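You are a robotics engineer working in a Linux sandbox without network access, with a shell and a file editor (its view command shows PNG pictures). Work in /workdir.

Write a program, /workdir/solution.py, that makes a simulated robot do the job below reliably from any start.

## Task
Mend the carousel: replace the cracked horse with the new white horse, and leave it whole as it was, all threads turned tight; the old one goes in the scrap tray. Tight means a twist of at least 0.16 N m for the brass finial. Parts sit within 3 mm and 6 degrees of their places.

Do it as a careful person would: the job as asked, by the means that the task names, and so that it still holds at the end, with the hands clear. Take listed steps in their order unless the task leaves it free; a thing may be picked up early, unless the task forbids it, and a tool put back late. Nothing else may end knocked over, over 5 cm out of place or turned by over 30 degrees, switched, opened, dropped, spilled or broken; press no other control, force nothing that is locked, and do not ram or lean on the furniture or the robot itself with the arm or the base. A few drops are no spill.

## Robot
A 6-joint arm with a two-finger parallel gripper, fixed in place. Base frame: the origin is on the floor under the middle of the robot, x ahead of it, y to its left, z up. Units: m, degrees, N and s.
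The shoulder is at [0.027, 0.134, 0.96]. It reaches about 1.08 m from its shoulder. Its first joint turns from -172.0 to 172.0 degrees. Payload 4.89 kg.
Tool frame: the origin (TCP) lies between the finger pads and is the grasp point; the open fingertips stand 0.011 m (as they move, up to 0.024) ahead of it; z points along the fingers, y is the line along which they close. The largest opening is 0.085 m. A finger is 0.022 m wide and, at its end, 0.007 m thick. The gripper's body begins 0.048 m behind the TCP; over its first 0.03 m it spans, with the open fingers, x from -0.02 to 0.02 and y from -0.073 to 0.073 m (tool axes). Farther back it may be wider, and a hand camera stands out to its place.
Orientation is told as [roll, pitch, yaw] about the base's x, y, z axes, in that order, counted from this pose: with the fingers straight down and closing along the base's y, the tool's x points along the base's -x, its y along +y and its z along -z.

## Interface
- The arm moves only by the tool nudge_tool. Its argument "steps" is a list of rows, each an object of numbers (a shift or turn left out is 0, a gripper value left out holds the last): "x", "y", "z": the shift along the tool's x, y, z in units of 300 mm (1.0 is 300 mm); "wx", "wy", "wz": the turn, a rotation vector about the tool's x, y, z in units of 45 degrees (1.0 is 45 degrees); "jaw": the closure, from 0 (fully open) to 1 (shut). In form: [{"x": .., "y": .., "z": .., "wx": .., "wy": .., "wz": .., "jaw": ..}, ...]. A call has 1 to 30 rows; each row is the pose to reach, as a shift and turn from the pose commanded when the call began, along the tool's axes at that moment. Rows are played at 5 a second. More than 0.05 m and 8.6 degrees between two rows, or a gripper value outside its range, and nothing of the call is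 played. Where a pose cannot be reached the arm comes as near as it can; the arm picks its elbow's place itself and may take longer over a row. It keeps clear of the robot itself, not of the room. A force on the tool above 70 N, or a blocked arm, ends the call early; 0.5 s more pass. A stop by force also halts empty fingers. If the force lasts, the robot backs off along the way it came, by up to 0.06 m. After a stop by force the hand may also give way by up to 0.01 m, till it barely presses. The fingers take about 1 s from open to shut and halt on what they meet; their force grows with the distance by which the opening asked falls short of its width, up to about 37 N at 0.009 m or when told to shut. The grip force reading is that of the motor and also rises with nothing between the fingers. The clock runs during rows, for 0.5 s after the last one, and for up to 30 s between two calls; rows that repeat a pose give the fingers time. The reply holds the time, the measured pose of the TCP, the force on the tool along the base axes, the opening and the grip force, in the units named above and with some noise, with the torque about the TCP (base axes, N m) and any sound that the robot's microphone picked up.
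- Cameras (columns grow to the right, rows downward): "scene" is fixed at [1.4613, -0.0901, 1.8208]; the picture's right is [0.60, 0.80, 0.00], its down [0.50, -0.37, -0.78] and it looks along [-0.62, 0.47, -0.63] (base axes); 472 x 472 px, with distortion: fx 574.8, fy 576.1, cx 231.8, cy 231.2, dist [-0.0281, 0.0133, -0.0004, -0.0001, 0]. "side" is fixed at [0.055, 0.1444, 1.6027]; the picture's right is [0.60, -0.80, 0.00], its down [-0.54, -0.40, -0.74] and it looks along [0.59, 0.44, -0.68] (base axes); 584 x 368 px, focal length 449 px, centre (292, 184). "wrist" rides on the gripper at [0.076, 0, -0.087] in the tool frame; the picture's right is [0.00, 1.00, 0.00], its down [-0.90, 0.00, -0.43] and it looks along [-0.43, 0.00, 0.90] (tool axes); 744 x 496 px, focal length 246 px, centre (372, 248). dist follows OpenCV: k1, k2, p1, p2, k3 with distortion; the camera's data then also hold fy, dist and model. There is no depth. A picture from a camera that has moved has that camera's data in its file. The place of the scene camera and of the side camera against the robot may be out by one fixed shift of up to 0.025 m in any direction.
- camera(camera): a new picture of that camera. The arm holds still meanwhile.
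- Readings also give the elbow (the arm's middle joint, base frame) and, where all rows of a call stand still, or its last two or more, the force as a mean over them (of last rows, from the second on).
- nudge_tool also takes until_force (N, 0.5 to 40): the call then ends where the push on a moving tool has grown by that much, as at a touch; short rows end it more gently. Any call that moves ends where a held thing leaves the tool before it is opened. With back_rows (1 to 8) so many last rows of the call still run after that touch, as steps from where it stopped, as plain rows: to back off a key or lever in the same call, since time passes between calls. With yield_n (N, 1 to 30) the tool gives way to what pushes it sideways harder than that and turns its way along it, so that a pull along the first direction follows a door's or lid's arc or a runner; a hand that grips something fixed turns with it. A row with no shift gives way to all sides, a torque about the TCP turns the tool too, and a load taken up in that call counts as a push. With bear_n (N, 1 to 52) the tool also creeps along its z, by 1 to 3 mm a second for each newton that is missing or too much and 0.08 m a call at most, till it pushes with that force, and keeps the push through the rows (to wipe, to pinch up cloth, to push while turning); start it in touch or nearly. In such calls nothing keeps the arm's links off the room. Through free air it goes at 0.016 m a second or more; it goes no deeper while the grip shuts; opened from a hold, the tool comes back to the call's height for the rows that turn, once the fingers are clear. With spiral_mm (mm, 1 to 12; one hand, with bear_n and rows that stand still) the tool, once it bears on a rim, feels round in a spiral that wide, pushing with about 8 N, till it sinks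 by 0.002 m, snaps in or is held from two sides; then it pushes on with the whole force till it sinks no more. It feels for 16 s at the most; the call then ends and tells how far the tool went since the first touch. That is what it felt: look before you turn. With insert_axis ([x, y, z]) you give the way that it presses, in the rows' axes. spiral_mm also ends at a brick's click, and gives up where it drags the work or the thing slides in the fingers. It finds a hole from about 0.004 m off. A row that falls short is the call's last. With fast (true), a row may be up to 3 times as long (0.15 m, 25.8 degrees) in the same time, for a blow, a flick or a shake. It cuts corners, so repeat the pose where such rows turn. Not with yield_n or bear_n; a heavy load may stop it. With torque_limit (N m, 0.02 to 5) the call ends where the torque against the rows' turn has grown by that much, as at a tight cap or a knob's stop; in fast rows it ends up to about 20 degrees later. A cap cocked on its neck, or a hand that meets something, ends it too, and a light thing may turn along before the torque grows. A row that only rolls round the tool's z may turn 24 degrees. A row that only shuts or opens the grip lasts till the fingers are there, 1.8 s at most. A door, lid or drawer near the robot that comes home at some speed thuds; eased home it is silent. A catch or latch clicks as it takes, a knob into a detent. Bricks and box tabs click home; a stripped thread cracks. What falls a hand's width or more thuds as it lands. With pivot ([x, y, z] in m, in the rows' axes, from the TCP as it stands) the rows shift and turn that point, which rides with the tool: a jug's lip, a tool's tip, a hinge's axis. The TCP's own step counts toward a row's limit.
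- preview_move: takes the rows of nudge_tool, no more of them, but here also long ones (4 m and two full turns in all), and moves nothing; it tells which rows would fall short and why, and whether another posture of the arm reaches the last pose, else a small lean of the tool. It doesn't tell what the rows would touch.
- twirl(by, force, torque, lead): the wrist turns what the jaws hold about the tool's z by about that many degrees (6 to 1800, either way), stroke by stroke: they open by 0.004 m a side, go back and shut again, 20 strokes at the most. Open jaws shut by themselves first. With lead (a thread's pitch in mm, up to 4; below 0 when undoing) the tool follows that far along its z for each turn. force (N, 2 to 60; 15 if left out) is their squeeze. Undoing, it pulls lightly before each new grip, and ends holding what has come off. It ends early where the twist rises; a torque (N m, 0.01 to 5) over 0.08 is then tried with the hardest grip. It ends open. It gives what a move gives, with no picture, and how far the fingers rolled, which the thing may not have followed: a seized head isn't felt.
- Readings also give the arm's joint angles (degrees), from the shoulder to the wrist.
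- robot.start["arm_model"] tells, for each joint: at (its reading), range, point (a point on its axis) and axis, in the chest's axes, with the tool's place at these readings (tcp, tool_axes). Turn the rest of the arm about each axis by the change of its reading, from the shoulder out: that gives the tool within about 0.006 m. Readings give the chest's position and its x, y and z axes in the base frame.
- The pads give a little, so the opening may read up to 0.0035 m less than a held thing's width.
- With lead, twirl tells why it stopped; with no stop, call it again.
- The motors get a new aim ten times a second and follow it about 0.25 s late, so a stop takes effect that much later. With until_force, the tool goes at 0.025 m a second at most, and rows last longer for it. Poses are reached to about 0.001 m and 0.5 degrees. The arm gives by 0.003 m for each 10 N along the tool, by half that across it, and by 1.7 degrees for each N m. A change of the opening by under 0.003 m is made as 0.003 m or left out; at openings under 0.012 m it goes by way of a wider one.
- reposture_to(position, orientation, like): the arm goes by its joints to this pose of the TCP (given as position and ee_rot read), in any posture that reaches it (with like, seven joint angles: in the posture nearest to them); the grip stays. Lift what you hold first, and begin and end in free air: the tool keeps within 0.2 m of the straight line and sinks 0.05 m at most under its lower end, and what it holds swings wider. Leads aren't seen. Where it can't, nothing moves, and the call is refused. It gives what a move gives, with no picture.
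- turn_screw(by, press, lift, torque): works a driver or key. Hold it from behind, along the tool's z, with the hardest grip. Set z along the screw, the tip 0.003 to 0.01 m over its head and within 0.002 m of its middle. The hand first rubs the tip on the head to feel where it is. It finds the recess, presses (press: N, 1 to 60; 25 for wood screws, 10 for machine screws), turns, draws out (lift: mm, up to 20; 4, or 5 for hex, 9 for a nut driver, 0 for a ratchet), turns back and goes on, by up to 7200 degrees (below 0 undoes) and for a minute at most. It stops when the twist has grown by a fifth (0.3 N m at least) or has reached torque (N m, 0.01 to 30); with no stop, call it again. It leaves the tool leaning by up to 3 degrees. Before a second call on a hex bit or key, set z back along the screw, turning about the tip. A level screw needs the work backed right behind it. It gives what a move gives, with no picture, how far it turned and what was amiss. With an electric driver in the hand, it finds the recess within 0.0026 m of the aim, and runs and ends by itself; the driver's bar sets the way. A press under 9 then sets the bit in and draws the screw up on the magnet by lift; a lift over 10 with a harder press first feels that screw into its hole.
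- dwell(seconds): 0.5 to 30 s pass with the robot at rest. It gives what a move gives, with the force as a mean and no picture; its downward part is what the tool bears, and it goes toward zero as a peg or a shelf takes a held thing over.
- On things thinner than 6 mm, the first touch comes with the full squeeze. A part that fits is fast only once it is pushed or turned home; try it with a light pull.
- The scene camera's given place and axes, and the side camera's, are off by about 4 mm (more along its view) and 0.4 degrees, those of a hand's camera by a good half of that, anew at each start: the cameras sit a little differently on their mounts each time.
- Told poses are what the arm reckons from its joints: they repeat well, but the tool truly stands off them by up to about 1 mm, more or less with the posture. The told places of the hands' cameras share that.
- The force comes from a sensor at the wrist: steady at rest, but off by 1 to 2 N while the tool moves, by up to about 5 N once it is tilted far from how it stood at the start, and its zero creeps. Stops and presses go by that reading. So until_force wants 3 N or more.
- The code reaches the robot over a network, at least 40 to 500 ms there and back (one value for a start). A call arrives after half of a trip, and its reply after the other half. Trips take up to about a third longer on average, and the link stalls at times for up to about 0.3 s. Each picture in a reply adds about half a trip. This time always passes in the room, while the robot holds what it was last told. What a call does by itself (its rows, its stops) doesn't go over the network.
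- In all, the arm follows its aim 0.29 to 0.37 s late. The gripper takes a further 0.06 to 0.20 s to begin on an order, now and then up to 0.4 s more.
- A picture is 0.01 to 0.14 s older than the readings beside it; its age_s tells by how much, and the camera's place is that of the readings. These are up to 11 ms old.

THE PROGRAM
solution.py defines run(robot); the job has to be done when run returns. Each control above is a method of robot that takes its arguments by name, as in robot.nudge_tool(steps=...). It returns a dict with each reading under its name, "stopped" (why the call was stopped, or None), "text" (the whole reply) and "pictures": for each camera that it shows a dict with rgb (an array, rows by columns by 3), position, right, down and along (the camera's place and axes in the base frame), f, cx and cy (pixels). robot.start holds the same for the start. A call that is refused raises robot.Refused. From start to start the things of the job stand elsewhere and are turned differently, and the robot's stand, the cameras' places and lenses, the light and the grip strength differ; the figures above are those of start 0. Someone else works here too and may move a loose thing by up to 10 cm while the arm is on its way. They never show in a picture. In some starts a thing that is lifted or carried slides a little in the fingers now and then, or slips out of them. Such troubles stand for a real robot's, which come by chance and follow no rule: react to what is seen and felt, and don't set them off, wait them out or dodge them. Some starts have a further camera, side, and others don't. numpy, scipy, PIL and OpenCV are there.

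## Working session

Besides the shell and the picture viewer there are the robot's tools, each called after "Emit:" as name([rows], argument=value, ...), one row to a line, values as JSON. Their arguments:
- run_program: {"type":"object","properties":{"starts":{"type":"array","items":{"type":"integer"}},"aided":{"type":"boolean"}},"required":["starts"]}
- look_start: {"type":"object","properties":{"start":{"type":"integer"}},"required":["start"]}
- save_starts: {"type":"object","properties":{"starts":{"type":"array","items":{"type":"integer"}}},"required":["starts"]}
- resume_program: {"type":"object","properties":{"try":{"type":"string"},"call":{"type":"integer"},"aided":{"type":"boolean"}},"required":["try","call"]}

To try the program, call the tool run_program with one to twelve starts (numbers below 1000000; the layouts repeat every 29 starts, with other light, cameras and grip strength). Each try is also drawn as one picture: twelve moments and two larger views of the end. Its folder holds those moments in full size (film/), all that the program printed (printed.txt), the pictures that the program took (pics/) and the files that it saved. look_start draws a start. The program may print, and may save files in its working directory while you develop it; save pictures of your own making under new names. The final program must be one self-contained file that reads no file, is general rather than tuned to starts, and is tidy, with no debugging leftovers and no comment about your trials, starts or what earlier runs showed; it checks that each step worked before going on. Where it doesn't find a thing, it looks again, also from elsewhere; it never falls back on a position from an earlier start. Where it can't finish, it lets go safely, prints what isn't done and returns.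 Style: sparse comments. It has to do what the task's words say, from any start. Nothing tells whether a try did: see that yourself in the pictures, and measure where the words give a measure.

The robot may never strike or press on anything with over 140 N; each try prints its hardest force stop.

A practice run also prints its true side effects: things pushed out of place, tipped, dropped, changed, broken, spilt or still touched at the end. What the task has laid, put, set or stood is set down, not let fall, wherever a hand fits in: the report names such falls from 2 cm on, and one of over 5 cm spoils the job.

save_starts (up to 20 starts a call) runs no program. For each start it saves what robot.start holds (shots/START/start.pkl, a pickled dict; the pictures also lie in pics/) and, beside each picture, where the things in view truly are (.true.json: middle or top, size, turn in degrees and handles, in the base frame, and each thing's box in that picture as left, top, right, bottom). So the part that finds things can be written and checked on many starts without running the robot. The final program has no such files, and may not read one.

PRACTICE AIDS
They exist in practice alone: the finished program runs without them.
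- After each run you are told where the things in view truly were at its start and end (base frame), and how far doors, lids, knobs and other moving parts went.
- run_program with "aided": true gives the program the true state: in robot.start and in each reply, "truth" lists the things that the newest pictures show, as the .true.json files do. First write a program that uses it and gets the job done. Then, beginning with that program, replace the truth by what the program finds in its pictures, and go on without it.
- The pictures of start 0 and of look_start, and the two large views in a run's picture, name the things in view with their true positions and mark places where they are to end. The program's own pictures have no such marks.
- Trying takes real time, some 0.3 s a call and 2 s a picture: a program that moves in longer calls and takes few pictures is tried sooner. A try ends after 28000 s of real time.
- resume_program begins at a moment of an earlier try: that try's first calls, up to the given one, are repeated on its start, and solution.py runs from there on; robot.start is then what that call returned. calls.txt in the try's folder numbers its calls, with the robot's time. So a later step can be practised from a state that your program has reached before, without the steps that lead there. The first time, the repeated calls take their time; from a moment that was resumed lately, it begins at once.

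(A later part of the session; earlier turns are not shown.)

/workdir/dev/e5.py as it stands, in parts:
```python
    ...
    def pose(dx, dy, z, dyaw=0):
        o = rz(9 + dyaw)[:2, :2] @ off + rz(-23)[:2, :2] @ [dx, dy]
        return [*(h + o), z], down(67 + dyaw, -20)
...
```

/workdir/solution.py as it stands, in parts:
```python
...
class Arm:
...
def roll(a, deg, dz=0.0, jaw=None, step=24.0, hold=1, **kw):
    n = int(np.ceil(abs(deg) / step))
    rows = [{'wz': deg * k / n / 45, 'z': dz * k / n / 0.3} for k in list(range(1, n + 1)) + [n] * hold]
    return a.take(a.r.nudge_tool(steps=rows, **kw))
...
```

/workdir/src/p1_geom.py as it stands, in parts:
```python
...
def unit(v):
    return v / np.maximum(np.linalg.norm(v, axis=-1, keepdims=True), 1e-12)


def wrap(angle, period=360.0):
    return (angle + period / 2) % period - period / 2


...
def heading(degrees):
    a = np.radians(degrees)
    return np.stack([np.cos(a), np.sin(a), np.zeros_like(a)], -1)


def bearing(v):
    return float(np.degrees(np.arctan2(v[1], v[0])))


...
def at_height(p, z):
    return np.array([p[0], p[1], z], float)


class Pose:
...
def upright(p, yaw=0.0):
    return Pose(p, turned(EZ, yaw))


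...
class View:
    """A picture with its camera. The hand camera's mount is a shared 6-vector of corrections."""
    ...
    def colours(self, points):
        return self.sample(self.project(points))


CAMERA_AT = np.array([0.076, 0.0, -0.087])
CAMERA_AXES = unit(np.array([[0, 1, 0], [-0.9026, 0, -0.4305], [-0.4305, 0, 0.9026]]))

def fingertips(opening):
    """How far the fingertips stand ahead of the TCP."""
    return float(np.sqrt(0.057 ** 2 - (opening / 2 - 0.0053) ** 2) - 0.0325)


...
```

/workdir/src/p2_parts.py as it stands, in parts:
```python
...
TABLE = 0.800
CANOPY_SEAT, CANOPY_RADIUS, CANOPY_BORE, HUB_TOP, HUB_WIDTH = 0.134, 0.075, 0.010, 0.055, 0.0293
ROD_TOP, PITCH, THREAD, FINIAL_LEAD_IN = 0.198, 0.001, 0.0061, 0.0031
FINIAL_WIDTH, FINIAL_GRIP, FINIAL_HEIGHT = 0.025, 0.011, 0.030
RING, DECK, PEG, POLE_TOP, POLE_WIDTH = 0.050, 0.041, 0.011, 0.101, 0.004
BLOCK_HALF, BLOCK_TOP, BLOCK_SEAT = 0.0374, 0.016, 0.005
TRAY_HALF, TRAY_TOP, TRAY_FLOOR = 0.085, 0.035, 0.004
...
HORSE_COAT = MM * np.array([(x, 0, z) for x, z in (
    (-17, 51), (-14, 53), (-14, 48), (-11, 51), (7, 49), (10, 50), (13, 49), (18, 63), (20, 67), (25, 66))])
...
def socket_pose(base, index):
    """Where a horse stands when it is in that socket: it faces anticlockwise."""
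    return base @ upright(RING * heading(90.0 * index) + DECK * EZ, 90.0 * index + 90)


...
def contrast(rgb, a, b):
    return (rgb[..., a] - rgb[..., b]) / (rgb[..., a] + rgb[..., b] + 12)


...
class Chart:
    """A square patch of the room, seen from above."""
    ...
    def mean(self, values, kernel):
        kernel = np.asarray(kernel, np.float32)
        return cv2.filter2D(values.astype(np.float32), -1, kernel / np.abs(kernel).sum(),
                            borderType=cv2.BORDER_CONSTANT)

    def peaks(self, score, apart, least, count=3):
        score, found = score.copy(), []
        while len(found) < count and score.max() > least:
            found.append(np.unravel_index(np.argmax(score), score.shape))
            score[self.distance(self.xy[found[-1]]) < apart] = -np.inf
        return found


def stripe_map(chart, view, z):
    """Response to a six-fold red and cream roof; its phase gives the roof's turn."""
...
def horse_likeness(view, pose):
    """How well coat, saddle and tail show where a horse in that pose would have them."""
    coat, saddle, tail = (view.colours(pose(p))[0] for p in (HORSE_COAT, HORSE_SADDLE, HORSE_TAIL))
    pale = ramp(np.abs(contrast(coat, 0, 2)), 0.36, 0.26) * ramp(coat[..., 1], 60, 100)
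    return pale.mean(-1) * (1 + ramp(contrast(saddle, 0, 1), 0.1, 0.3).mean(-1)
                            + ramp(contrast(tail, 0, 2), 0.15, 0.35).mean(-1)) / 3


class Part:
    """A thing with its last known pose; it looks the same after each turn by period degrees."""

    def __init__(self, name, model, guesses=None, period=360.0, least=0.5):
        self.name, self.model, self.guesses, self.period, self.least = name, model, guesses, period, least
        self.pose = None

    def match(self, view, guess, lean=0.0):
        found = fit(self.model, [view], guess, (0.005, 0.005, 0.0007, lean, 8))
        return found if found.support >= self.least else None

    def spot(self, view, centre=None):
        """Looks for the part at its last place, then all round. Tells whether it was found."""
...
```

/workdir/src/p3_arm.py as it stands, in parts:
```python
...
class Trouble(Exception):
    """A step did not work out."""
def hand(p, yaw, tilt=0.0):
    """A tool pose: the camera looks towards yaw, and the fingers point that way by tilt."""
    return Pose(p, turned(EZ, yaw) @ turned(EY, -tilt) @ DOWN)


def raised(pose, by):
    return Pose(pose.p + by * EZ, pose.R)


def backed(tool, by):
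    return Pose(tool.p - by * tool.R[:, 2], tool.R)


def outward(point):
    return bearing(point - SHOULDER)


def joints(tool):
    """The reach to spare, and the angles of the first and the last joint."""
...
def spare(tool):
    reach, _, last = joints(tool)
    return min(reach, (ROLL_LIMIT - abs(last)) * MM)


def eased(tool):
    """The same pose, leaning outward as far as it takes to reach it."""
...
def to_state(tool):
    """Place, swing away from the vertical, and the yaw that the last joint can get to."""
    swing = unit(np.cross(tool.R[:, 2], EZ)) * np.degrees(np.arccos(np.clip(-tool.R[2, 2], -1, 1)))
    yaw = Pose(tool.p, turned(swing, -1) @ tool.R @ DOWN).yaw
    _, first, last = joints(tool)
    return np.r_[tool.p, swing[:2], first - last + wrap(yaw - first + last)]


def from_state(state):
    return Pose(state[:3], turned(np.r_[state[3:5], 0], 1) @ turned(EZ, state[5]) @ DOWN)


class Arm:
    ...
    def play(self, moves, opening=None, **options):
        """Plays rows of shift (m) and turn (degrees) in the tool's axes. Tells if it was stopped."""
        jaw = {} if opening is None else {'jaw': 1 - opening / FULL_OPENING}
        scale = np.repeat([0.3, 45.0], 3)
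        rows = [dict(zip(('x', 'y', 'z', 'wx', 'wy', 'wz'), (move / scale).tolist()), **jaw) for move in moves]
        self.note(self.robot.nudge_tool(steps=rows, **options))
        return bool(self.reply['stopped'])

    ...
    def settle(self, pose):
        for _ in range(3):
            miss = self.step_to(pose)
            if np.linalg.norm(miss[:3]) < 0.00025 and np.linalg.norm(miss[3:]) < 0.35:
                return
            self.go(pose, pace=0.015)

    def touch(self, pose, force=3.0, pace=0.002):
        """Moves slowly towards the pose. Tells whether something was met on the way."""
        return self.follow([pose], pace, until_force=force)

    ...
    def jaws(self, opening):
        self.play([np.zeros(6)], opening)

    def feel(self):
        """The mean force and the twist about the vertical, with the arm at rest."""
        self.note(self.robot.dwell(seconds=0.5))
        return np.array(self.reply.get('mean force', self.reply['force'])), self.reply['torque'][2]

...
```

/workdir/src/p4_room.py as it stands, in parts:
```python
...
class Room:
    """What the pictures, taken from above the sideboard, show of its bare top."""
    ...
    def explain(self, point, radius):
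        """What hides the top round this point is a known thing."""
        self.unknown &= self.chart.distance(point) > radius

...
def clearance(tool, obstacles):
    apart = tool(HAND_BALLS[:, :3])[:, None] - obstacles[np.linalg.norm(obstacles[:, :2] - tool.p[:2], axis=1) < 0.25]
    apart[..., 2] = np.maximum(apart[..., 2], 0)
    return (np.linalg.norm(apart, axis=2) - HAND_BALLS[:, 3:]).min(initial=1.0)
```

View /workdir/dev/m1.png

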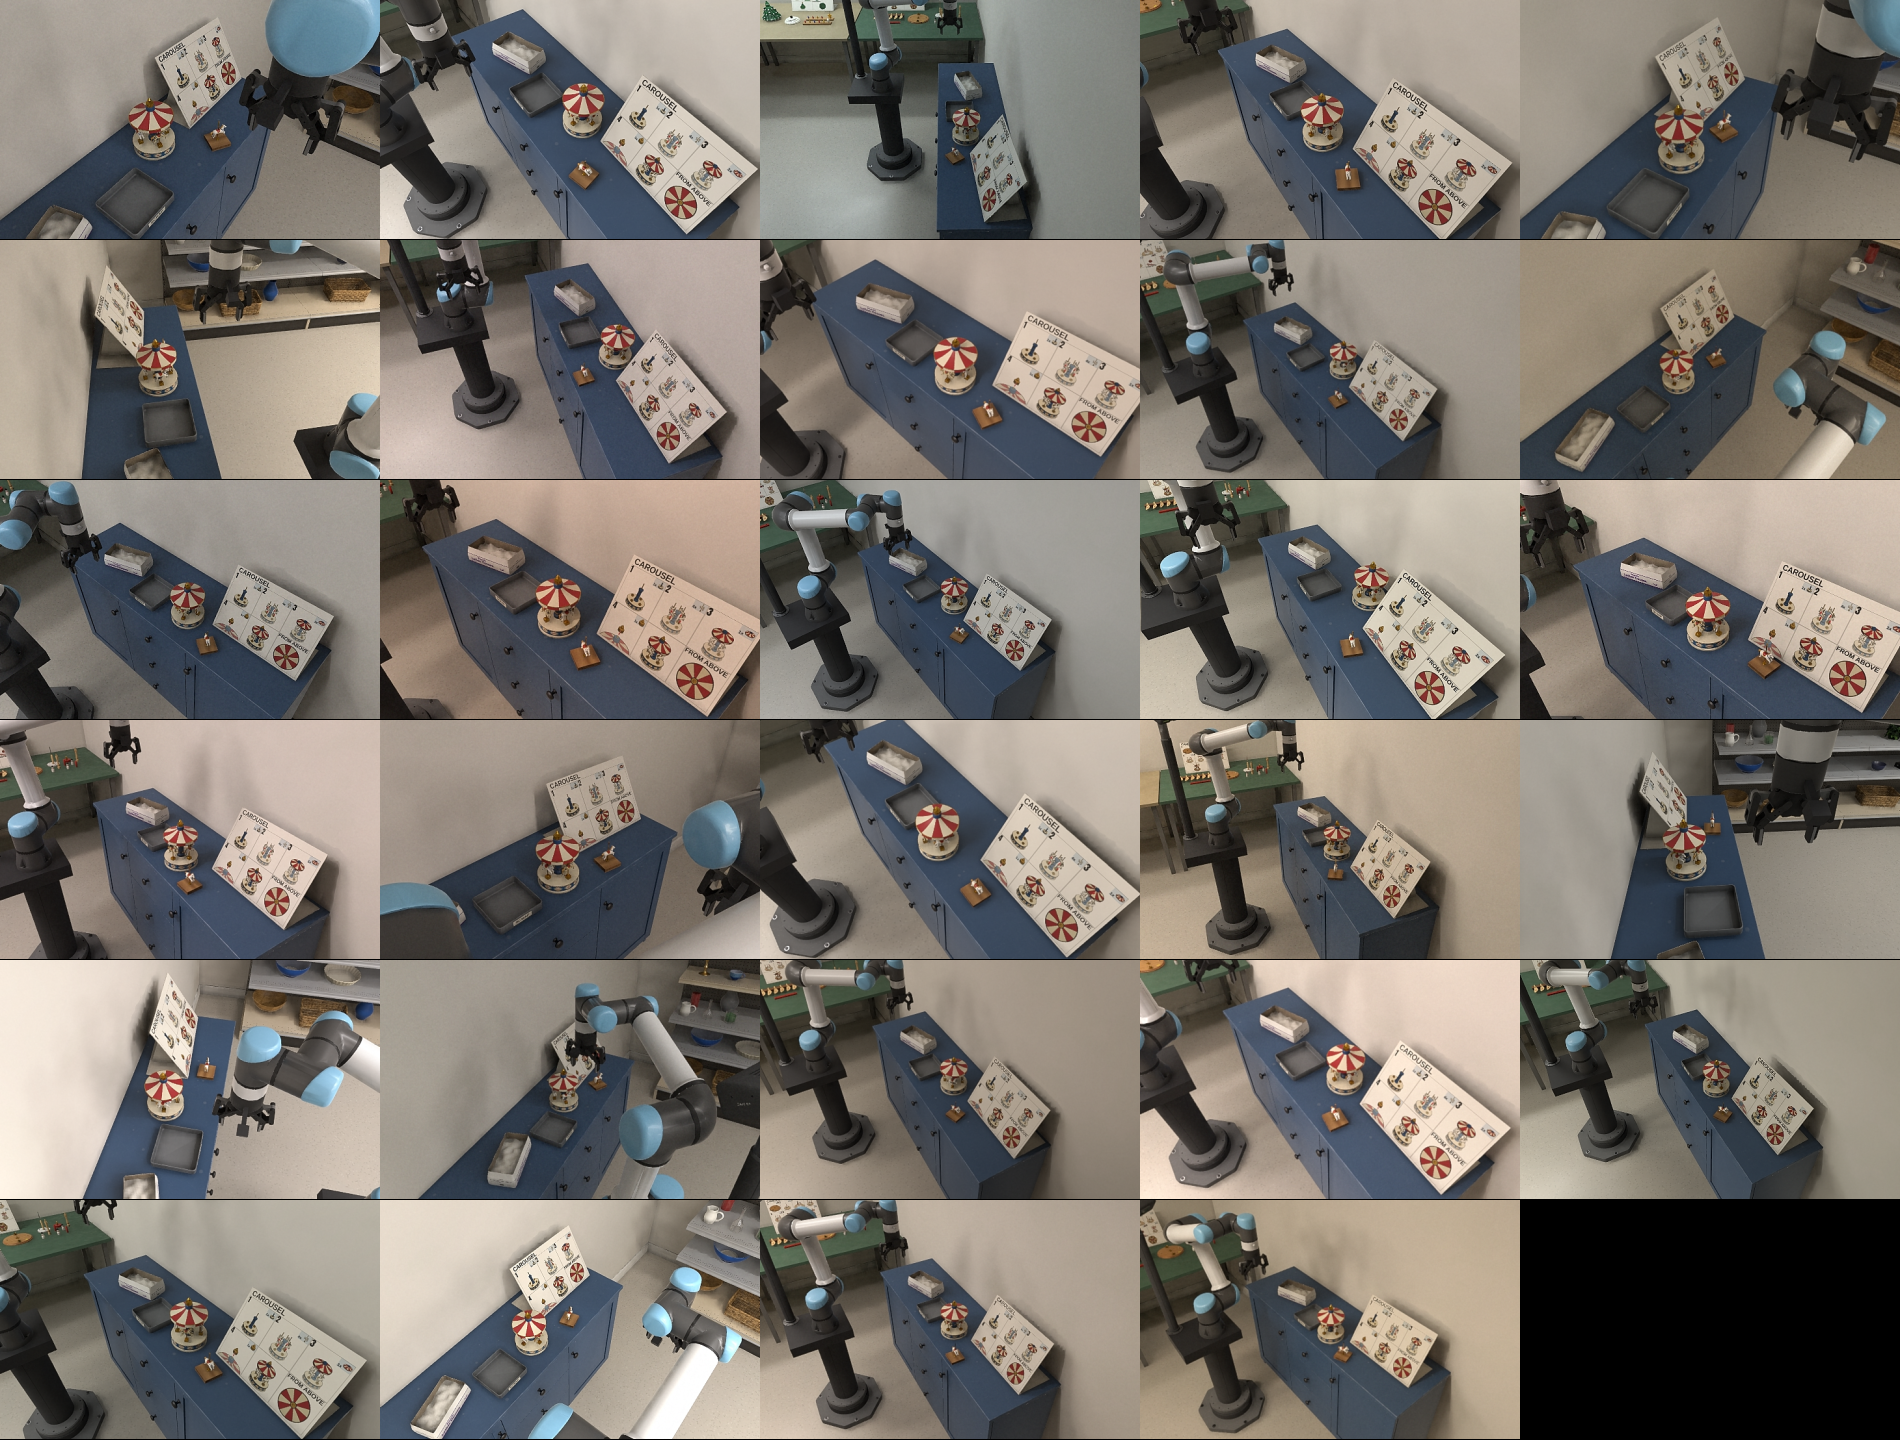

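```bash
cd /workdir; cat > src/p5_job.py <<'E'


# ---------------------------------------------------------------- the job

CRUISE, CARRY = 1.06, TABLE + 0.064
FINIAL_TCP, HUB_PINCH, POLE_PINCH = 0.0263, 0.0425, 0.093
STROKE, TIGHT = 236.0, 0.24
NUDGES = 0.0013 * np.vstack([np.zeros((2, 3)), heading(np.array([0, 180, 90, 270])),
                             1.5 * heading(np.array([45, 225, 135, 315]))])


def finial_grip(point, yaw):
    return hand(point + FINIAL_TCP * EZ, yaw)


def hub_grip(point, yaw):
    return backed(hand(point + HUB_PINCH * EZ, yaw, 15), fingertips(HUB_WIDTH))


def pole_grip(horse, swing, tilt):
    return backed(hand(horse(POLE_PINCH * EZ), horse.yaw + 90 + swing, tilt), 0.015)


class Job:
    def __init__(self, robot):
        self.arm = Arm(robot)
        self.canopy = Part('canopy', canopy_model, canopy_guesses, 60)
        self.base = Part('carousel', base_model, base_guesses, 90)
        self.finial = Part('finial', finial_model, finial_guesses, 0.01, 0.45)
        self.block = Part('block', block_model, block_guesses, 90)
        self.tray = Part('tray', tray_model, tray_guesses, 90, 0.45)
        self.old = Part('cracked horse', horse_model, least=0.4)
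        self.new = Part('new horse', horse_model, least=0.4)
        self.centre = self.room = self.socket = self.held = self.grasp = None

    # ---- getting about and looking

    def travel(self, target, opening=None, height=CRUISE):
        arm, way = self.arm, []
        if gap(arm.tool.p, target.p) > 0.02:
            for end in (arm.tool, target):
                if end.p[2] < height - 0.003:
                    way += [eased(Pose(at_height(end.p, height), end.R))] * 2
        arm.go(*way, target, pace=0.03 if self.held else 0.04, opening=opening)

    def overviews(self):
        away = outward(self.centre)
        for back, side, z in ((0.12, 0, 1.17), (0.12, 0.18, 1.17), (0.14, -0.18, 1.17), (0.22, 0, 1.26)):
            point = self.centre - back * heading(away) + side * heading(away + 90)
            yield eased(hand(at_height(point, z), outward(point) + 20))

    def search(self, part):
        for stance in self.overviews():
            self.travel(stance, None if self.held else FULL_OPENING)
            view = self.arm.look()
            if part.spot(view, self.centre):
                return view
        raise Trouble(f'the {part.name} is not found')

    def sight(self, part, stance, opening=None, height=CRUISE):
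        """Goes to the stance that belongs to the part's place, until the part is seen to be there."""
        for _ in range(5):
            before = part.pose
            self.travel(stance(), opening, height)
            view = self.look()
            if not part.spot(view):
                self.search(part)
            elif gap(part.pose.p, before.p) < 0.008 and abs(wrap(part.pose.yaw - before.yaw)) < 10:
                return view
        raise Trouble(f'the {part.name} does not stay put')

    def look(self):
        view = self.arm.look()
        if self.held:
            self.check_grip()
            guess = self.arm.tool @ self.grasp
            self.held.pose = self.held.in_hand(view, guess)
            self.grasp = self.arm.tool.inv() @ self.held.pose
        return view

    def things(self):
        """The known obstacles: middle, radius and height."""
        tray = [(self.tray.pose((x, y, 0)), 0.062, TRAY_TOP) for x in (-0.043, 0.043) for y in (-0.043, 0.043)]
        return tray + [(self.centre, CANOPY_RADIUS, 0.22), (self.block.pose.p, 0.053, 0.11)]

    def parking(self, radius, grip, others=()):
        """The best free spot for a part, and the hand's yaw there."""
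        things = self.things() + list(others)
        free, obstacles = self.room.free(things)[::3, ::3] - radius, self.room.obstacles(self.things())
        best = (-1, 0, None, None)
        for xy, margin in zip(self.room.chart.xy[::3, ::3][free > 0.004], free[free > 0.004]):
            point = at_height(xy, TABLE)
            for swing in (0, 30, -30):
                tool = grip(point, outward(point) + swing)
                cost = 0.04 * gap(point, self.centre) + 0.00003 * abs(swing)
                ease = min(0.025, margin, spare(raised(tool, 0.04)))
                if ease - cost > best[0]:
                    ease = min(ease, clearance(tool, obstacles))
                    best = max(best, (ease - cost, ease, point, outward(point) + swing), key=lambda row: row[0])
        if best[1] <= 0:
            raise Trouble('there is no room to put a part down')
        return best[2:]

    # ---- holding

    def check_grip(self):
        if abs(self.arm.width - self.held.width) > 0.0028:
            part, self.held = self.held, None
            raise Trouble(f'the {part.name} is not in the fingers')

    def grip(self, part, tool):
        arm = self.arm
        arm.settle(backed(tool, 0.02))
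        if arm.touch(tool, 4.0, 0.005):
            arm.go(backed(tool, 0.03))
            raise Trouble(f'the fingers met something on their way to the {part.name}')
        arm.settle(tool)
        arm.jaws(0.0)
        self.held, self.grasp = part, arm.tool.inv() @ part.pose
        self.check_grip()

    def release(self):
        arm, part = self.arm, self.held
        part.pose, self.held = arm.tool @ self.grasp, None
        arm.jaws(part.width + 0.016)
        arm.go(eased(backed(arm.tool, 0.03)), pace=0.015)

    def tool_for(self, place):
        return place @ self.grasp.inv()

    def set_down(self, place):
        arm, tool = self.arm, self.tool_for(place)
        arm.go(raised(tool, 0.012), pace=0.02)
        if not arm.touch(raised(tool, -0.012)):
            raise Trouble(f'the {self.held.name} found nothing to rest on')
        self.check_grip()
        self.release()

    def seat(self, place, depth):
        """Lowers the held part by depth into place(), feeling round where it lands on the rim."""
        arm = self.arm
        for nudge in NUDGES:
            tool = self.tool_for(Pose(place().p + nudge, place().R))
            above = raised(tool, depth + 0.003)
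            arm.settle(above)
            rest = arm.feel()[0]
            for _ in range(5):
                arm.touch(raised(tool, -0.004), pace=0.002 if depth < 0.02 else 0.003)
                self.check_grip()
                left = arm.tool.p[2] - tool.p[2]
                if left < 0.0015:
                    return
                if left > depth - 0.003:
                    break
                push = at_height(arm.feel()[0] - rest, 0)
                tool = Pose(tool.p + 0.0005 * unit(push), tool.R)
                arm.go(raised(tool, left + 0.001), pace=0.005)
            arm.go(raised(tool, depth + 0.005), pace=0.01)
            self.base.spot(self.look())
        raise Trouble(f'the {self.held.name} does not go in')

    def round_carousel(self, target):
        """Carries a horse to the target, on an arc that keeps it off the carousel."""
        ends = []
        for tool in (self.arm.tool, target):
            offset = (tool @ self.grasp).p - self.base.pose.p
            ends.append(np.r_[gap(offset, (0, 0)), bearing(offset), offset[2], to_state(tool)])
        ends[1][1] = ends[0][1] + wrap(ends[1][1] - ends[0][1])
        way = []
        for radius, angle, z, *state in np.linspace(*ends, 7)[1:]:
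            R = from_state(np.array(state)).R
            way.append(Pose(self.base.pose.p + radius * heading(angle) + z * EZ - R @ self.grasp.p, R))
        self.arm.go(*way, pace=0.03)

    # ---- the steps

    def survey(self):
        """Finds everything, and calibrates the hand camera on the canopy."""
        arm, canopy = self.arm, self.canopy
        chart = Chart((0, 0), 1.0, 0.006)
        maps = [np.abs(stripe_map(chart, View(picture), TABLE + CANOPY_SEAT)).astype(np.float32)
                for picture in arm.robot.start['pictures'].values()]
        total = sum(cv2.dilate(m, np.ones((9, 9))) + 0.3 * m for m in maps)
        for cell in chart.peaks(total, 0.2, 0.0):
            self.centre = at_height(chart.xy[cell], TABLE)
            try:
                first = self.search(canopy)
                break
            except Trouble:
                continue
        else:
            raise Trouble('the carousel is not found')
        facing = Room([first], canopy.pose.p).facing

        def aslant():
            return hand(canopy.pose.p + 0.1 * EZ - 0.08 * heading(facing), facing, 25)

        views = [self.sight(canopy, aslant, 0.045)]
        start = canopy.pose
        for turn in (STROKE / 2, 0, -STROKE / 2):
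            views.append(self.sight(canopy, lambda: finial_grip(canopy.pose((0, 0, HUB_TOP + 0.03)), facing + turn)))
        if gap(start.p, canopy.pose.p) > 0.008:
            raise Trouble('the carousel has been moved')
        canopy.pose = fit(canopy_model, [first] + views, canopy.pose, (0.005, 0.005, 0.001, 0, 3),
                          (6, 4, 3, 2, 2, 2), np.r_[[0.003] * 3, np.radians([0.4] * 3)])
        self.centre, self.canopy_yaw = at_height(canopy.pose.p, TABLE), canopy.pose.yaw
        self.base.pose = None
        self.room = Room(views[1:], self.centre)
        for part in (self.tray, self.block):
            if not any(part.spot(view, self.centre) for view in [first] + views):
                self.search(part)
        for point, radius in ((self.centre, 0.13), (self.tray.pose.p, 0.15), (self.block.pose.p, 0.1)):
            self.room.explain(point, radius)
        self.canopy_spot = self.parking(CANOPY_RADIUS + 0.004, hub_grip)
        self.finial_spot = self.parking(0.03, finial_grip, [(self.canopy_spot[0], CANOPY_RADIUS, 0)])

    def regrip_finial(self, yaw, opening):
        """Opens, goes round to that yaw on the carousel's axis, and closes to the opening."""
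        arm = self.arm
        arm.jaws(FINIAL_WIDTH + 0.009)
        arm.roll(to_state(arm.tool)[5] - yaw)
        arm.settle(hand(at_height(self.centre, arm.tool.p[2]), yaw))
        arm.jaws(opening)
        self.check_grip()

    def finial_is_fast(self):
        arm = self.arm
        rest, start = arm.feel()[0], arm.tool
        arm.play([np.array([0, 0, -0.002, 0, 0, 0])] * 2)
        pull = rest[2] - arm.feel()[0][2]
        arm.play([np.array([0, 0, 0.002, 0, 0, 0])] * 2)
        return pull > 1.3

    def unscrew(self):
        arm, canopy, first = self.arm, self.canopy, self.room.facing - STROKE / 2
        self.sight(canopy, lambda: finial_grip(canopy.pose((0, 0, HUB_TOP + 0.03)), first), 0.045)
        self.centre, self.canopy_yaw = at_height(canopy.pose.p, TABLE), canopy.pose.yaw
        self.finial.pose = upright(canopy.pose(HUB_TOP * EZ))
        self.grip(self.finial, finial_grip(self.finial.pose.p, first))
        for stroke in range(1, 16):
            arm.roll(-STROKE, -PITCH * STROKE / 360)
            if stroke * STROKE / 360 * PITCH > THREAD and not self.finial_is_fast():
                break
            self.regrip_finial(first, 0.0)
        else:
            raise Trouble('the finial does not come off')
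        arm.go(raised(arm.tool, 0.012), pace=0.004)
        self.look()
        point, yaw = self.finial_spot
        self.travel(finial_grip(point + 0.03 * EZ, yaw), height=arm.tool.p[2])
        self.look()
        self.set_down(upright(point, self.finial.pose.yaw))

    def lift_canopy(self):
        arm, canopy = self.arm, self.canopy
        yaw = outward(self.centre)
        self.sight(canopy, lambda: backed(hub_grip(canopy.pose.p, yaw), 0.035), 0.045)
        self.centre, self.canopy_yaw = at_height(canopy.pose.p, TABLE), canopy.pose.yaw
        self.grip(canopy, hub_grip(canopy.pose.p, yaw))
        arm.go(raised(arm.tool, ROD_TOP - CANOPY_SEAT + 0.008), pace=0.01)
        self.look()
        point, yaw = self.canopy_spot
        self.travel(hub_grip(point + 0.03 * EZ, yaw), height=arm.tool.p[2])
        self.look()
        self.set_down(upright(point, canopy.pose.yaw))

    def find_cracked(self):
        base, facing = self.base, self.room.facing
        self.travel(hand(at_height(self.centre - 0.07 * heading(facing), 1.04), facing, 20), 0.02)
        view = self.look()
        if not base.spot(view, self.centre):
            view = self.search(base)
        tans = [np.median(contrast(view.colours(socket_pose(base.pose, k)(HORSE_COAT))[0], 0, 2)) for k in range(4)]
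        self.socket = int(np.argmax(tans))
        print('tans', np.round(tans, 2), base.pose.yaw)

    def scrap_old(self):
        arm, old = self.arm, self.old
        place = lambda: socket_pose(self.base.pose, self.socket)
        view = self.sight(self.base, lambda: backed(pole_grip(place(), 0, 35), 0.035), 0.02)
        self.centre = at_height(self.base.pose.p, TABLE)
        old.pose = old.match(view, place(), 1.5)
        if not old.pose:
            raise Trouble('the cracked horse is not in its socket')
        self.grip(old, pole_grip(old.pose, 0, 35))
        arm.go(raised(arm.tool, CARRY - old.pose.p[2]), pace=0.006)
        self.look()
        arm.go(Pose(arm.tool.p + 0.055 * unit(at_height(old.pose.p - self.centre, 0)), arm.tool.R), pace=0.03)
        self.lay_in_tray()

    def lay_in_tray(self):
        arm, tray = self.arm, self.tray
        tray.spot(self.look())

        def over():
            return self.tool_for(upright(at_height(tray.pose.p, CARRY), self.room.facing - 90))

        for _ in range(4):
            before = tray.pose
            self.round_carousel(over())
            if not tray.spot(self.look()):
                raise Trouble('the tray is not found')
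            if gap(before.p, tray.pose.p) < 0.01:
                break
        obstacles = self.room.obstacles([self.things()[-2], self.things()[-1], (self.canopy.pose.p, 0.05, 0.055)])

        def lying(yaw):
            R = hand(EZ, yaw, -43).R
            peg = tray.pose((0, 0, TRAY_FLOOR + 0.004)) - 0.055 * heading(yaw)
            return Pose(peg - R @ self.grasp.p, R)

        def ease(yaw):
            return min(0.02, spare(lying(yaw)), clearance(lying(yaw), obstacles))

        swings = sorted(range(-180, 180, 15), key=abs)
        end = lying(max((self.room.facing + 180 + swing for swing in swings), key=ease))
        way = []
        for share, state in zip(np.linspace(0, 1, 5)[1:], np.linspace(to_state(arm.tool), to_state(end), 5)[1:]):
            tool = from_state(state)
            way.append(raised(tool, CARRY - share * 0.025 - tool(self.grasp.p)[2]))
        arm.go(*way)
        self.look()
        self.set_down(end @ self.grasp)

    def fit_new(self):
        arm, new, block = self.arm, self.new, self.block
        view = self.sight(block, lambda: eased(hand(at_height(block.pose.p - 0.06 * heading(outward(block.pose.p)), 1.02),
                                                    outward(block.pose.p) + 20, 15)), 0.02)
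        stands = [block.pose @ upright(BLOCK_SEAT * EZ, 90 * k) for k in range(4)]
        print('like', [round(float(horse_likeness(view, pose)), 2) for pose in stands])
        stand = block.pose.inv() @ max(stands, key=lambda pose: horse_likeness(view, pose))
        place = lambda: socket_pose(self.base.pose, self.socket)

        def ease(choice):
            grips = [pole_grip(pose, *choice) for pose in (block.pose @ stand, place())]
            return min(0.012, *(spare(raised(tool, by)) for tool in grips for by in (0, 0.06)))

        choice = max(((swing, tilt) for swing in (0, -15, 15, -30, 30, -45, 45) for tilt in (25, 35)), key=ease)
        print('choice', choice, ease(choice))
        view = self.sight(block, lambda: backed(pole_grip(block.pose @ stand, *choice), 0.035), height=0.99)
        new.pose = new.match(view, block.pose @ stand, 1.5)
        if not new.pose:
            raise Trouble('the new horse is not on its block')
        self.grip(new, pole_grip(new.pose, *choice))
        arm.go(raised(arm.tool, 0.015), pace=0.006)
        arm.go(raised(arm.tool, CARRY - new.pose.p[2] - 0.015), pace=0.03)
        self.base.spot(self.look())
        self.round_carousel(self.tool_for(place() @ upright((0, -0.055, CARRY - TABLE - DECK))))
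        self.base.spot(self.look())
        arm.go(self.tool_for(raised(place(), PEG + 0.006)), pace=0.02)
        self.base.spot(self.look())
        self.seat(place, PEG)
        self.release()
        view = self.look()
        self.base.spot(view)
        self.centre = at_height(self.base.pose.p, TABLE)
        found = new.match(view, place(), 2)
        if not found or np.linalg.norm(found.p - place().p) > 0.0025:
            raise Trouble('the new horse does not sit in its socket')

    def close_canopy(self):
        arm, canopy = self.arm, self.canopy
        yaw = self.canopy_spot[1]
        self.sight(canopy, lambda: backed(hub_grip(canopy.pose.p, yaw), 0.035), 0.045)
        self.grip(canopy, hub_grip(canopy.pose.p, yaw))
        turn = canopy.pose.yaw - yaw + outward(self.centre)
        turn += wrap(self.canopy_yaw - turn, 60)
        place = lambda: upright(self.base.pose(CANOPY_SEAT * EZ), turn)
        arm.go(raised(arm.tool, 0.02), pace=0.01)
        self.look()
        above = self.tool_for(raised(place(), ROD_TOP - CANOPY_SEAT + 0.008))
        self.travel(above, height=above.p[2])
        self.base.spot(self.look())
        self.seat(place, ROD_TOP - CANOPY_SEAT - CANOPY_BORE)
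        self.release()
        if not canopy.spot(self.look()) or np.linalg.norm(canopy.pose.p - place().p) > 0.003:
            raise Trouble('the canopy does not sit on its column')

    def screw_on(self):
        arm, finial, canopy = self.arm, self.finial, self.canopy
        yaw, first = self.finial_spot[1], self.room.facing + STROKE / 2
        self.sight(finial, lambda: finial_grip(finial.pose.p + 0.03 * EZ, yaw), 0.045)
        self.grip(finial, finial_grip(finial.pose.p, yaw))
        arm.go(raised(arm.tool, 0.02), pace=0.01)
        self.look()
        above = finial_grip(at_height(canopy.pose.p, TABLE + ROD_TOP + 0.008), self.room.facing)
        self.travel(above, height=above.p[2])
        canopy.spot(self.look())
        self.centre = at_height(canopy.pose.p, TABLE)
        arm.roll(to_state(arm.tool)[5] - first)
        turn = (arm.tool @ self.grasp).yaw
        self.seat(lambda: upright(at_height(self.centre, TABLE + ROD_TOP - FINIAL_LEAD_IN), turn), FINIAL_LEAD_IN)
        seated = arm.tool @ self.grasp
        arm.go(*(self.tool_for(raised(seated @ upright((0, 0, 0), -angle), -PITCH * angle / 360))
                 for angle in np.linspace(0, STROKE, 9)[1:]))
        if not self.finial_is_fast():
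            raise Trouble('the thread has not caught')
        for stroke in range(2, 16):
            self.regrip_finial(first, FINIAL_WIDTH - 0.0035)
            near_end = stroke * STROKE / 360 * PITCH > THREAD - 0.7 * PITCH
            if arm.roll(STROKE, PITCH * STROKE / 360, 9.0 if near_end else 24.0, torque_limit=0.08):
                break
        self.regrip_finial(self.room.facing + 60, FINIAL_WIDTH + 0.009 - 0.009)
        zero = np.mean([arm.feel()[1] for _ in range(3)])
        arm.jaws(0.0)
        for _ in range(40):
            arm.roll(3.0)
            twist = np.mean([arm.feel()[1] for _ in range(2)]) - zero
            print('twist', round(twist, 3))
            if twist > TIGHT:
                break
        else:
            raise Trouble('the finial does not get tight')
        self.release()


def run(robot):
    job = Job(robot)
    for step in (job.survey, job.unscrew, job.lift_canopy, job.find_cracked, job.scrap_old, job.fit_new,
                 job.close_canopy, job.screw_on):
        step()
    job.travel(next(job.overviews()))
E
python3 - <<'E'
s=open('/workdir/src/p2_parts.py').read()
s=s.replace('''    def __init__(self, name, model, guesses=None, period=360.0, least=0.5):
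        self.name, self.model, self.guesses, self.period, self.least = name, model, guesses, period, least
        self.pose = None
''','''    def __init__(self, name, model, guesses=None, period=360.0, least=0.5, width=None):
        self.name, self.model, self.guesses, self.period = name, model, guesses, period
        self.least, self.width, self.pose = least, width, None

    def in_hand(self, view, guess):
        found = fit(self.model, [view], guess, (0.002, 0.002, 0.001, 2, 3))
        return found if found.support >= self.least - 0.1 else guess
''')
open('/workdir/src/p2_parts.py','w').write(s)
s=open('/workdir/src/p5_job.py').read()
s=s.replace("canopy_guesses, 60)","canopy_guesses, 60, width=HUB_WIDTH)").replace("finial_guesses, 0.01, 0.45)","finial_guesses, 0.01, 0.45, FINIAL_WIDTH)").replace("horse_model, least=0.4)","horse_model, least=0.4, width=POLE_WIDTH)")
open('/workdir/src/p5_job.py','w').write(s)
E
cat > dev/hook.py <<'E'


# ======== dev hook
import pickle as _pickle, sys as _sys, time as _time
def _ps(p): return '%s yaw %.1f lean %.1f sup %.2f' % (np.round(p.p * 1000, 1), p.yaw, p.lean, getattr(p, 'support', -1))
_n = [0]; _truth = [None]; _calls = [0]
def _who():
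    f = _sys._getframe(2); out = []
    while f:
        if f.f_code.co_name not in ('run', '<module>', '<lambda>', '<listcomp>', '<genexpr>') and not f.f_code.co_name.startswith('_') and f.f_globals is globals(): out.append(f.f_code.co_name)
        f = f.f_back
    return '.'.join(out[::-1])
_note = Arm.note
def _note2(self, reply):
    _note(self, reply) if True else None
    r = reply
    if 'pictures' not in r or not r['pictures']:
        extra = [l for l in r['text'].split('\n') if not any(l.startswith(k) for k in ('time', 'position', 'ee_rot', 'force', 'mean force', 'torque', 'width', 'grasp_force', 'joint', 'elbow', 'chest', 'stopped'))]
        print('  #%d %.1f %s %s %s F%s T%.2f w%.4f g%.0f q6 %.0f %s %s' % (_calls[0], r['time'], _who(), r['position'], r['ee_rot'], r.get('mean force', r['force']), r['torque'][2], r['width'], r['grasp_force'], r['joint angles'][-1], r['stopped'] or '', extra or ''))
    _calls[0] += 1
Arm.note = _note2
_look = Arm.look
def _look2(self):
    v = _look(self); r = self.reply; v.name = 'v%02d' % _n[0]; _n[0] += 1
    _truth[0] = r.get('truth')
    pic = dict(r['pictures']['wrist'])
    _pickle.dump(dict(pic=pic, truth=r.get('truth'), p=self.tool.p, R=self.tool.R, width=self.width, mount=self.mount.copy(), who=_who()), open(v.name + '.pkl', 'wb'))
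    print('LOOK', v.name, '#%d' % (_calls[0] - 1), r['time'], _who(), r['position'], r['ee_rot'])
    return v
Arm.look = _look2
_KEY = {'canopy': 'striped canopy', 'carousel': 'carousel base', 'finial': 'brass finial', 'block': 'wooden block', 'tray': 'scrap tray', 'cracked horse': 'cracked horse', 'new horse': 'white horse'}
def _true(name, p):
    c = [t for t in _truth[0] or [] if t['name'] == _KEY[name]]
    if not c or p is None: return ''
    t = min(c, key=lambda t: gap(t.get('centre', t.get('top')), p.p))
    return ' TRUE %s yaw %s tilt %s z %s' % (t.get('centre', t.get('top')), t.get('yaw'), t.get('tilt'), t.get('foot_top_z'))
_spot = Part.spot
def _spot2(self, view, *a, **k):
    ok = _spot(self, view, *a, **k)
    print('SPOT', self.name, getattr(view, 'name', ''), _ps(self.pose) if ok else 'NOT FOUND', _true(self.name, self.pose)); return ok
Part.spot = _spot2
_inh = Part.in_hand
def _inh2(self, view, guess):
    p = _inh(self, view, guess)
    print('HAND', self.name, _ps(p) if p else None, 'moved', np.round((p.p - guess.p) * 1000, 1) if p else None, _true(self.name, p or guess)); return p
Part.in_hand = _inh2
_match = Part.match
def _match2(self, view, guess, *a, **k):
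    p = _match(self, view, guess, *a, **k)
    if 'horse' in self.name and p: print('MATCH', self.name, _ps(p), 'guess', _ps(guess), _true(self.name, guess))
    return p
Part.match = _match2
_survey = Job.survey
def _survey2(self):
    _survey(self)
    print('MOUNT', np.round(self.arm.mount[:3] * 1000, 2), np.round(np.degrees(self.arm.mount[3:]), 2), _ps(self.canopy.pose), 'facing', round(self.room.facing, 1), 'spots', getattr(self, 'canopy_spot', None), getattr(self, 'finial_spot', None))
Job.survey = _survey2
E
cat > dev/build.sh <<'E'
#!/bin/bash
# usage: build.sh [extra dev files...]; no args = final program
cd /workdir; cat src/p*.py "$@" > solution.py; python3 -m py_compile solution.py && wc -l solution.py
E
chmod +x dev/build.sh; cat > dev/only_survey.py <<'E'
def run(robot):
    job = Job(robot); job.survey()
E
dev/build.sh dev/hook.py dev/only_survey.py
```

```text
1228 solution.py
```

Emit:
run_program(starts=[2,13,16], aided=true)

```text
start 2: the program crashed; ended at 4 s after 2 calls; force stops 0; side effects: none; picture: runs/011_start2/film.png
truly, at the start (base frame, m): carousel base middle [0.567, 0.539, 0.899], turned 7.0 degrees; white horse middle [0.73, 0.474, 0.855], turned 33.0 degrees; white horse middle [0.616, 0.546, 0.891], turned 97.0 degrees; white horse middle [0.56, 0.589, 0.891], turned -173.0 degrees; white horse middle [0.517, 0.532, 0.891], turned -83.0 degrees; striped canopy middle [0.567, 0.539, 0.961], turned 7.0 degrees; brass finial middle [0.567, 0.539, 1.004], turned 7.0 degrees; cracked horse middle [0.574, 0.49, 0.891], turned 7.0 degrees; scrap tray top [0.355, 0.515, 0.804], turned 0.0 degrees; tissue box middle [0.098, 0.579, 0.836], turned 18.0 degrees
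truly, at the end (base frame, m): carousel base middle [0.567, 0.539, 0.899], turned 7.0 degrees; white horse middle [0.73, 0.474, 0.855], turned 33.0 degrees; white horse middle [0.616, 0.546, 0.891], turned 97.0 degrees; striped canopy middle [0.567, 0.539, 0.961], turned 7.0 degrees; brass finial middle [0.567, 0.539, 1.004], turned 7.0 degrees; cracked horse middle [0.574, 0.49, 0.891], turned 7.0 degrees; scrap tray top [0.355, 0.515, 0.804], turned 0.0 degrees; scrap tray middle [0.355, 0.515, 0.817], turned 0.0 degrees; wooden block middle [0.73, 0.473, 0.808], turned 33.0 degrees
  #1 3.2 survey.search.travel.go.follow.play [0.4842, 0.454, 1.17] [-0.2, 0.2, 67.0] F[-0.3, -0.2, 0.5] T0.01 w0.0851 g0 q6 -32  
Traceback (most recent call last):
  File "solution.py", line 1228, in run
    job = Job(robot); job.survey()
                      ~~~~~~~~~~^^
  File "solution.py", line 1224, in _survey2
    _survey(self)
    ~~~~~~~^^^^^^
  File "solution.py", line 934, in survey
    first = self.search(canopy)
  File "solution.py", line 802, in search
    view = self.arm.look()
  File "solution.py", line 1193, in _look2
    v = _look(self); r = self.reply; v.name = 'v%02d' % _n[0]; _n[0] += 1
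  File "solution.py", line 692, in look
    self.note(self.robot.camera(camera='wrist'))
    ~~~~~~~~~^^^^^^^^^^^^^^^^^^^^^^^^^^^^^^^^^^^
  File "solution.py", line 1184, in _note2
    _note(self, reply) if True else None
    ~~~~~^^^^^^^^^^^^^
  File "solution.py", line 625, in note
    self.reply, self.width = reply, reply['width']
                                    ~~~~~^^^^^^^^^
KeyError: 'width'

start 13: the program crashed; ended at 4 s after 2 calls; force stops 0; side effects: none; picture: runs/011_start13/film.png
truly, at the start (base frame, m): carousel base middle [0.448, 0.727, 0.899], turned -7.0 degrees; white horse middle [0.651, 0.511, 0.855], turned -18.0 degrees; white horse middle [0.498, 0.721, 0.891], turned 83.0 degrees; white horse middle [0.399, 0.732, 0.891], turned -97.0 degrees; striped canopy middle [0.448, 0.727, 0.961], turned -7.0 degrees; brass finial middle [0.448, 0.727, 1.004], turned -7.0 degrees; cracked horse middle [0.443, 0.677, 0.891], turned -7.0 degrees; scrap tray top [0.255, 0.565, 0.804], turned 0.0 degrees
truly, at the end (base frame, m): carousel base middle [0.448, 0.727, 0.899], turned -7.0 degrees; white horse middle [0.651, 0.511, 0.855], turned -18.0 degrees; white horse middle [0.498, 0.721, 0.891], turned 83.0 degrees; white horse middle [0.399, 0.732, 0.891], turned -97.0 degrees; striped canopy middle [0.448, 0.727, 0.961], turned -7.0 degrees; brass finial middle [0.448, 0.727, 1.004], turned -7.0 degrees; cracked horse middle [0.443, 0.677, 0.891], turned -7.0 degrees; scrap tray top [0.255, 0.565, 0.804], turned 0.0 degrees; scrap tray middle [0.255, 0.565, 0.817], turned 0.0 degrees
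  #1 3.7 survey.search.travel.go.follow.play [0.4043, 0.6176, 1.1702] [-0.1, -0.1, 80.7] F[-0.5, -1.0, 0.1] T-0.01 w0.0853 g0 q6 -31  
Traceback (most recent call last):
  File "solution.py", line 1228, in run
    job = Job(robot); job.survey()
                      ~~~~~~~~~~^^
  File "solution.py", line 1224, in _survey2
    _survey(self)
    ~~~~~~~^^^^^^
  File "solution.py", line 934, in survey
    first = self.search(canopy)
  File "solution.py", line 802, in search
    view = self.arm.look()
  File "solution.py", line 1193, in _look2
    v = _look(self); r = self.reply; v.name = 'v%02d' % _n[0]; _n[0] += 1
  File "solution.py", line 692, in look
    self.note(self.robot.camera(camera='wrist'))
    ~~~~~~~~~^^^^^^^^^^^^^^^^^^^^^^^^^^^^^^^^^^^
  File "solution.py", line 1184, in _note2
    _note(self, reply) if True else None
    ~~~~~^^^^^^^^^^^^^
  File "solution.py", line 625, in note
    self.reply, self.width = reply, reply['width']
                                    ~~~~~^^^^^^^^^
KeyError: 'width'

start 16: the program crashed; ended at 4 s after 2 calls; force stops 0; side effects: none; picture: runs/011_start16/film.png
truly, at the start (base frame, m): carousel base middle [0.617, 0.605, 0.899], turned 4.0 degrees; white horse middle [0.813, 0.544, 0.855], turned -10.0 degrees; white horse middle [0.667, 0.609, 0.891], turned 94.0 degrees; white horse middle [0.613, 0.655, 0.891], turned -176.0 degrees; white horse middle [0.567, 0.601, 0.891], turned -86.0 degrees; striped canopy middle [0.617, 0.605, 0.961], turned 4.0 degrees; brass finial middle [0.617, 0.605, 1.004], turned 4.0 degrees; cracked horse middle [0.621, 0.555, 0.891], turned 4.0 degrees; scrap tray top [0.405, 0.615, 0.804], turned 0.0 degrees
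truly, at the end (base frame, m): carousel base middle [0.617, 0.605, 0.899], turned 4.0 degrees; white horse middle [0.813, 0.544, 0.855], turned -10.0 degrees; white horse middle [0.667, 0.609, 0.891], turned 94.0 degrees; white horse middle [0.613, 0.655, 0.891], turned -176.0 degrees; white horse middle [0.567, 0.601, 0.891], turned -86.0 degrees; striped canopy middle [0.617, 0.605, 0.961], turned 4.0 degrees; brass finial middle [0.617, 0.605, 1.004], turned 4.0 degrees; cracked horse middle [0.621, 0.555, 0.891], turned 4.0 degrees; scrap tray top [0.405, 0.615, 0.804], turned 0.0 degrees; scrap tray middle [0.405, 0.615, 0.817], turned 0.0 degrees
  #1 3.8 survey.search.travel.go.follow.play [0.5275, 0.5188, 1.1705] [-0.2, 0.0, 67.9] F[-0.8, 0.0, 0.5] T-0.01 w0.0851 g0 q6 -31  
Traceback (most recent call last):
  File "solution.py", line 1228, in run
    job = Job(robot); job.survey()
                      ~~~~~~~~~~^^
  File "solution.py", line 1224, in _survey2
    _survey(self)
    ~~~~~~~^^^^^^
  File "solution.py", line 934, in survey
    first = self.search(canopy)
  File "solution.py", line 802, in search
    view = self.arm.look()
  File "solution.py", line 1193, in _look2
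    v = _look(self); r = self.reply; v.name = 'v%02d' % _n[0]; _n[0] += 1
  File "solution.py", line 692, in look
    self.note(self.robot.camera(camera='wrist'))
    ~~~~~~~~~^^^^^^^^^^^^^^^^^^^^^^^^^^^^^^^^^^^
  File "solution.py", line 1184, in _note2
    _note(self, reply) if True else None
    ~~~~~^^^^^^^^^^^^^
  File "solution.py", line 625, in note
    self.reply, self.width = reply, reply['width']
                                    ~~~~~^^^^^^^^^
KeyError: 'width'
```

```bash
cd /workdir; cat > dev/t8.py <<'E'
from dev.lib import *
A=[];X=[]
for i in range(29):
    s=pickle.load(open(f'shots/{i}/start.pkl','rb')); p=s['pictures']['wrist']
    R=Rotation.from_euler('xyz',s['ee_rot'],degrees=True).as_matrix()@DOWN
    A.append(R.T@(np.array(p['position'])-s['position'])); X.append(np.array([p[k] for k in ('right','down','along')])@R)
print(np.mean(A,0),np.std(A,0)); print(np.mean(X,0),np.std(X,0).max()); print({k:v for k,v in p.items() if k!='rgb'})
print(set(round(joints(Pose(s['position'],Rotation.from_euler('xyz',s['ee_rot'],degrees=True).as_matrix()@DOWN))[2]-s['joint angles'][-1],1) for s in [pickle.load(open(f'shots/{i}/start.pkl','rb')) for i in range(29)]))
E
python3 -m dev.t8; wc -l src/*
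```

```text
[ 7.57173637e-02  7.62735815e-06 -8.63435997e-02] [0.00019752 0.00023778 0.00025138]
[[ 2.67984147e-04  1.00000068e+00 -2.14413119e-06]
 [-9.02765983e-01  2.29561677e-04 -4.30136267e-01]
 [-4.30139977e-01  1.00843079e-04  9.02766190e-01]] 0.0011383625828514318
{'position': array([0.2597, 0.1955, 1.317 ]), 'right': array([-7.0e-04,  1.0e+00,  1.9e-03]), 'down': array([ 9.016e-01, -2.000e-04,  4.324e-01]), 'along': array([ 0.4324,  0.002 , -0.9016]), 'f': 246.3, 'cx': 372.0, 'cy': 248.0, 'age_s': 0.016}
{0.1, -0.0, -0.1}
   13 src/p0_head.py
  258 src/p1_geom.py
  279 src/p2_parts.py
  146 src/p3_arm.py
   51 src/p4_room.py
  422 src/p5_job.py
 1169 total
```

```bash
cd /workdir; python3 - <<'E'
s=open('src/p3_arm.py').read()
a=s.index('    def look(self):')
s=s[:a]+'''    def look(self):
        for _ in range(3):
            self.picture = self.robot.camera(camera='wrist')['pictures']['wrist']
            if np.linalg.norm(self.tool(CAMERA_AT) - self.picture['position']) < 0.001:
                break
            self.feel()
        return View(self.picture, self.width, self.mount)
'''
s=s.replace("< 0.00025 and","< 0.00035 and")
open('src/p3_arm.py','w').write(s)
s=open('src/p1_geom.py').read()
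s=s.replace("[0.076, 0.0, -0.087]","[0.0757, 0.0, -0.0863]").replace("[-0.9026, 0, -0.4305], [-0.4305, 0, 0.9026]","[-0.9028, 0, -0.4301], [-0.4301, 0, 0.9028]")
open('src/p1_geom.py','w').write(s)
s=open('dev/hook.py').read()
s=s.replace('''    v = _look(self); r = self.reply; v.name''','''    if not hasattr(self, '_cam'):
        self._cam = self.robot.camera
        def cam(**k):
            r = self._cam(**k); _calls[0] += 1; _truth[0] = r.get('truth'); return r
        self.robot.camera = cam
    v = _look(self); r = self.reply; v.name''').replace("    _truth[0] = r.get('truth')\n    pic = dict(r['pictures']['wrist'])","    pic = dict(self.picture)").replace("truth=r.get('truth')","truth=_truth[0]")
open('dev/hook.py','w').write(s)
E
dev/build.sh dev/hook.py dev/only_survey.py
```

```text
1231 solution.py
```

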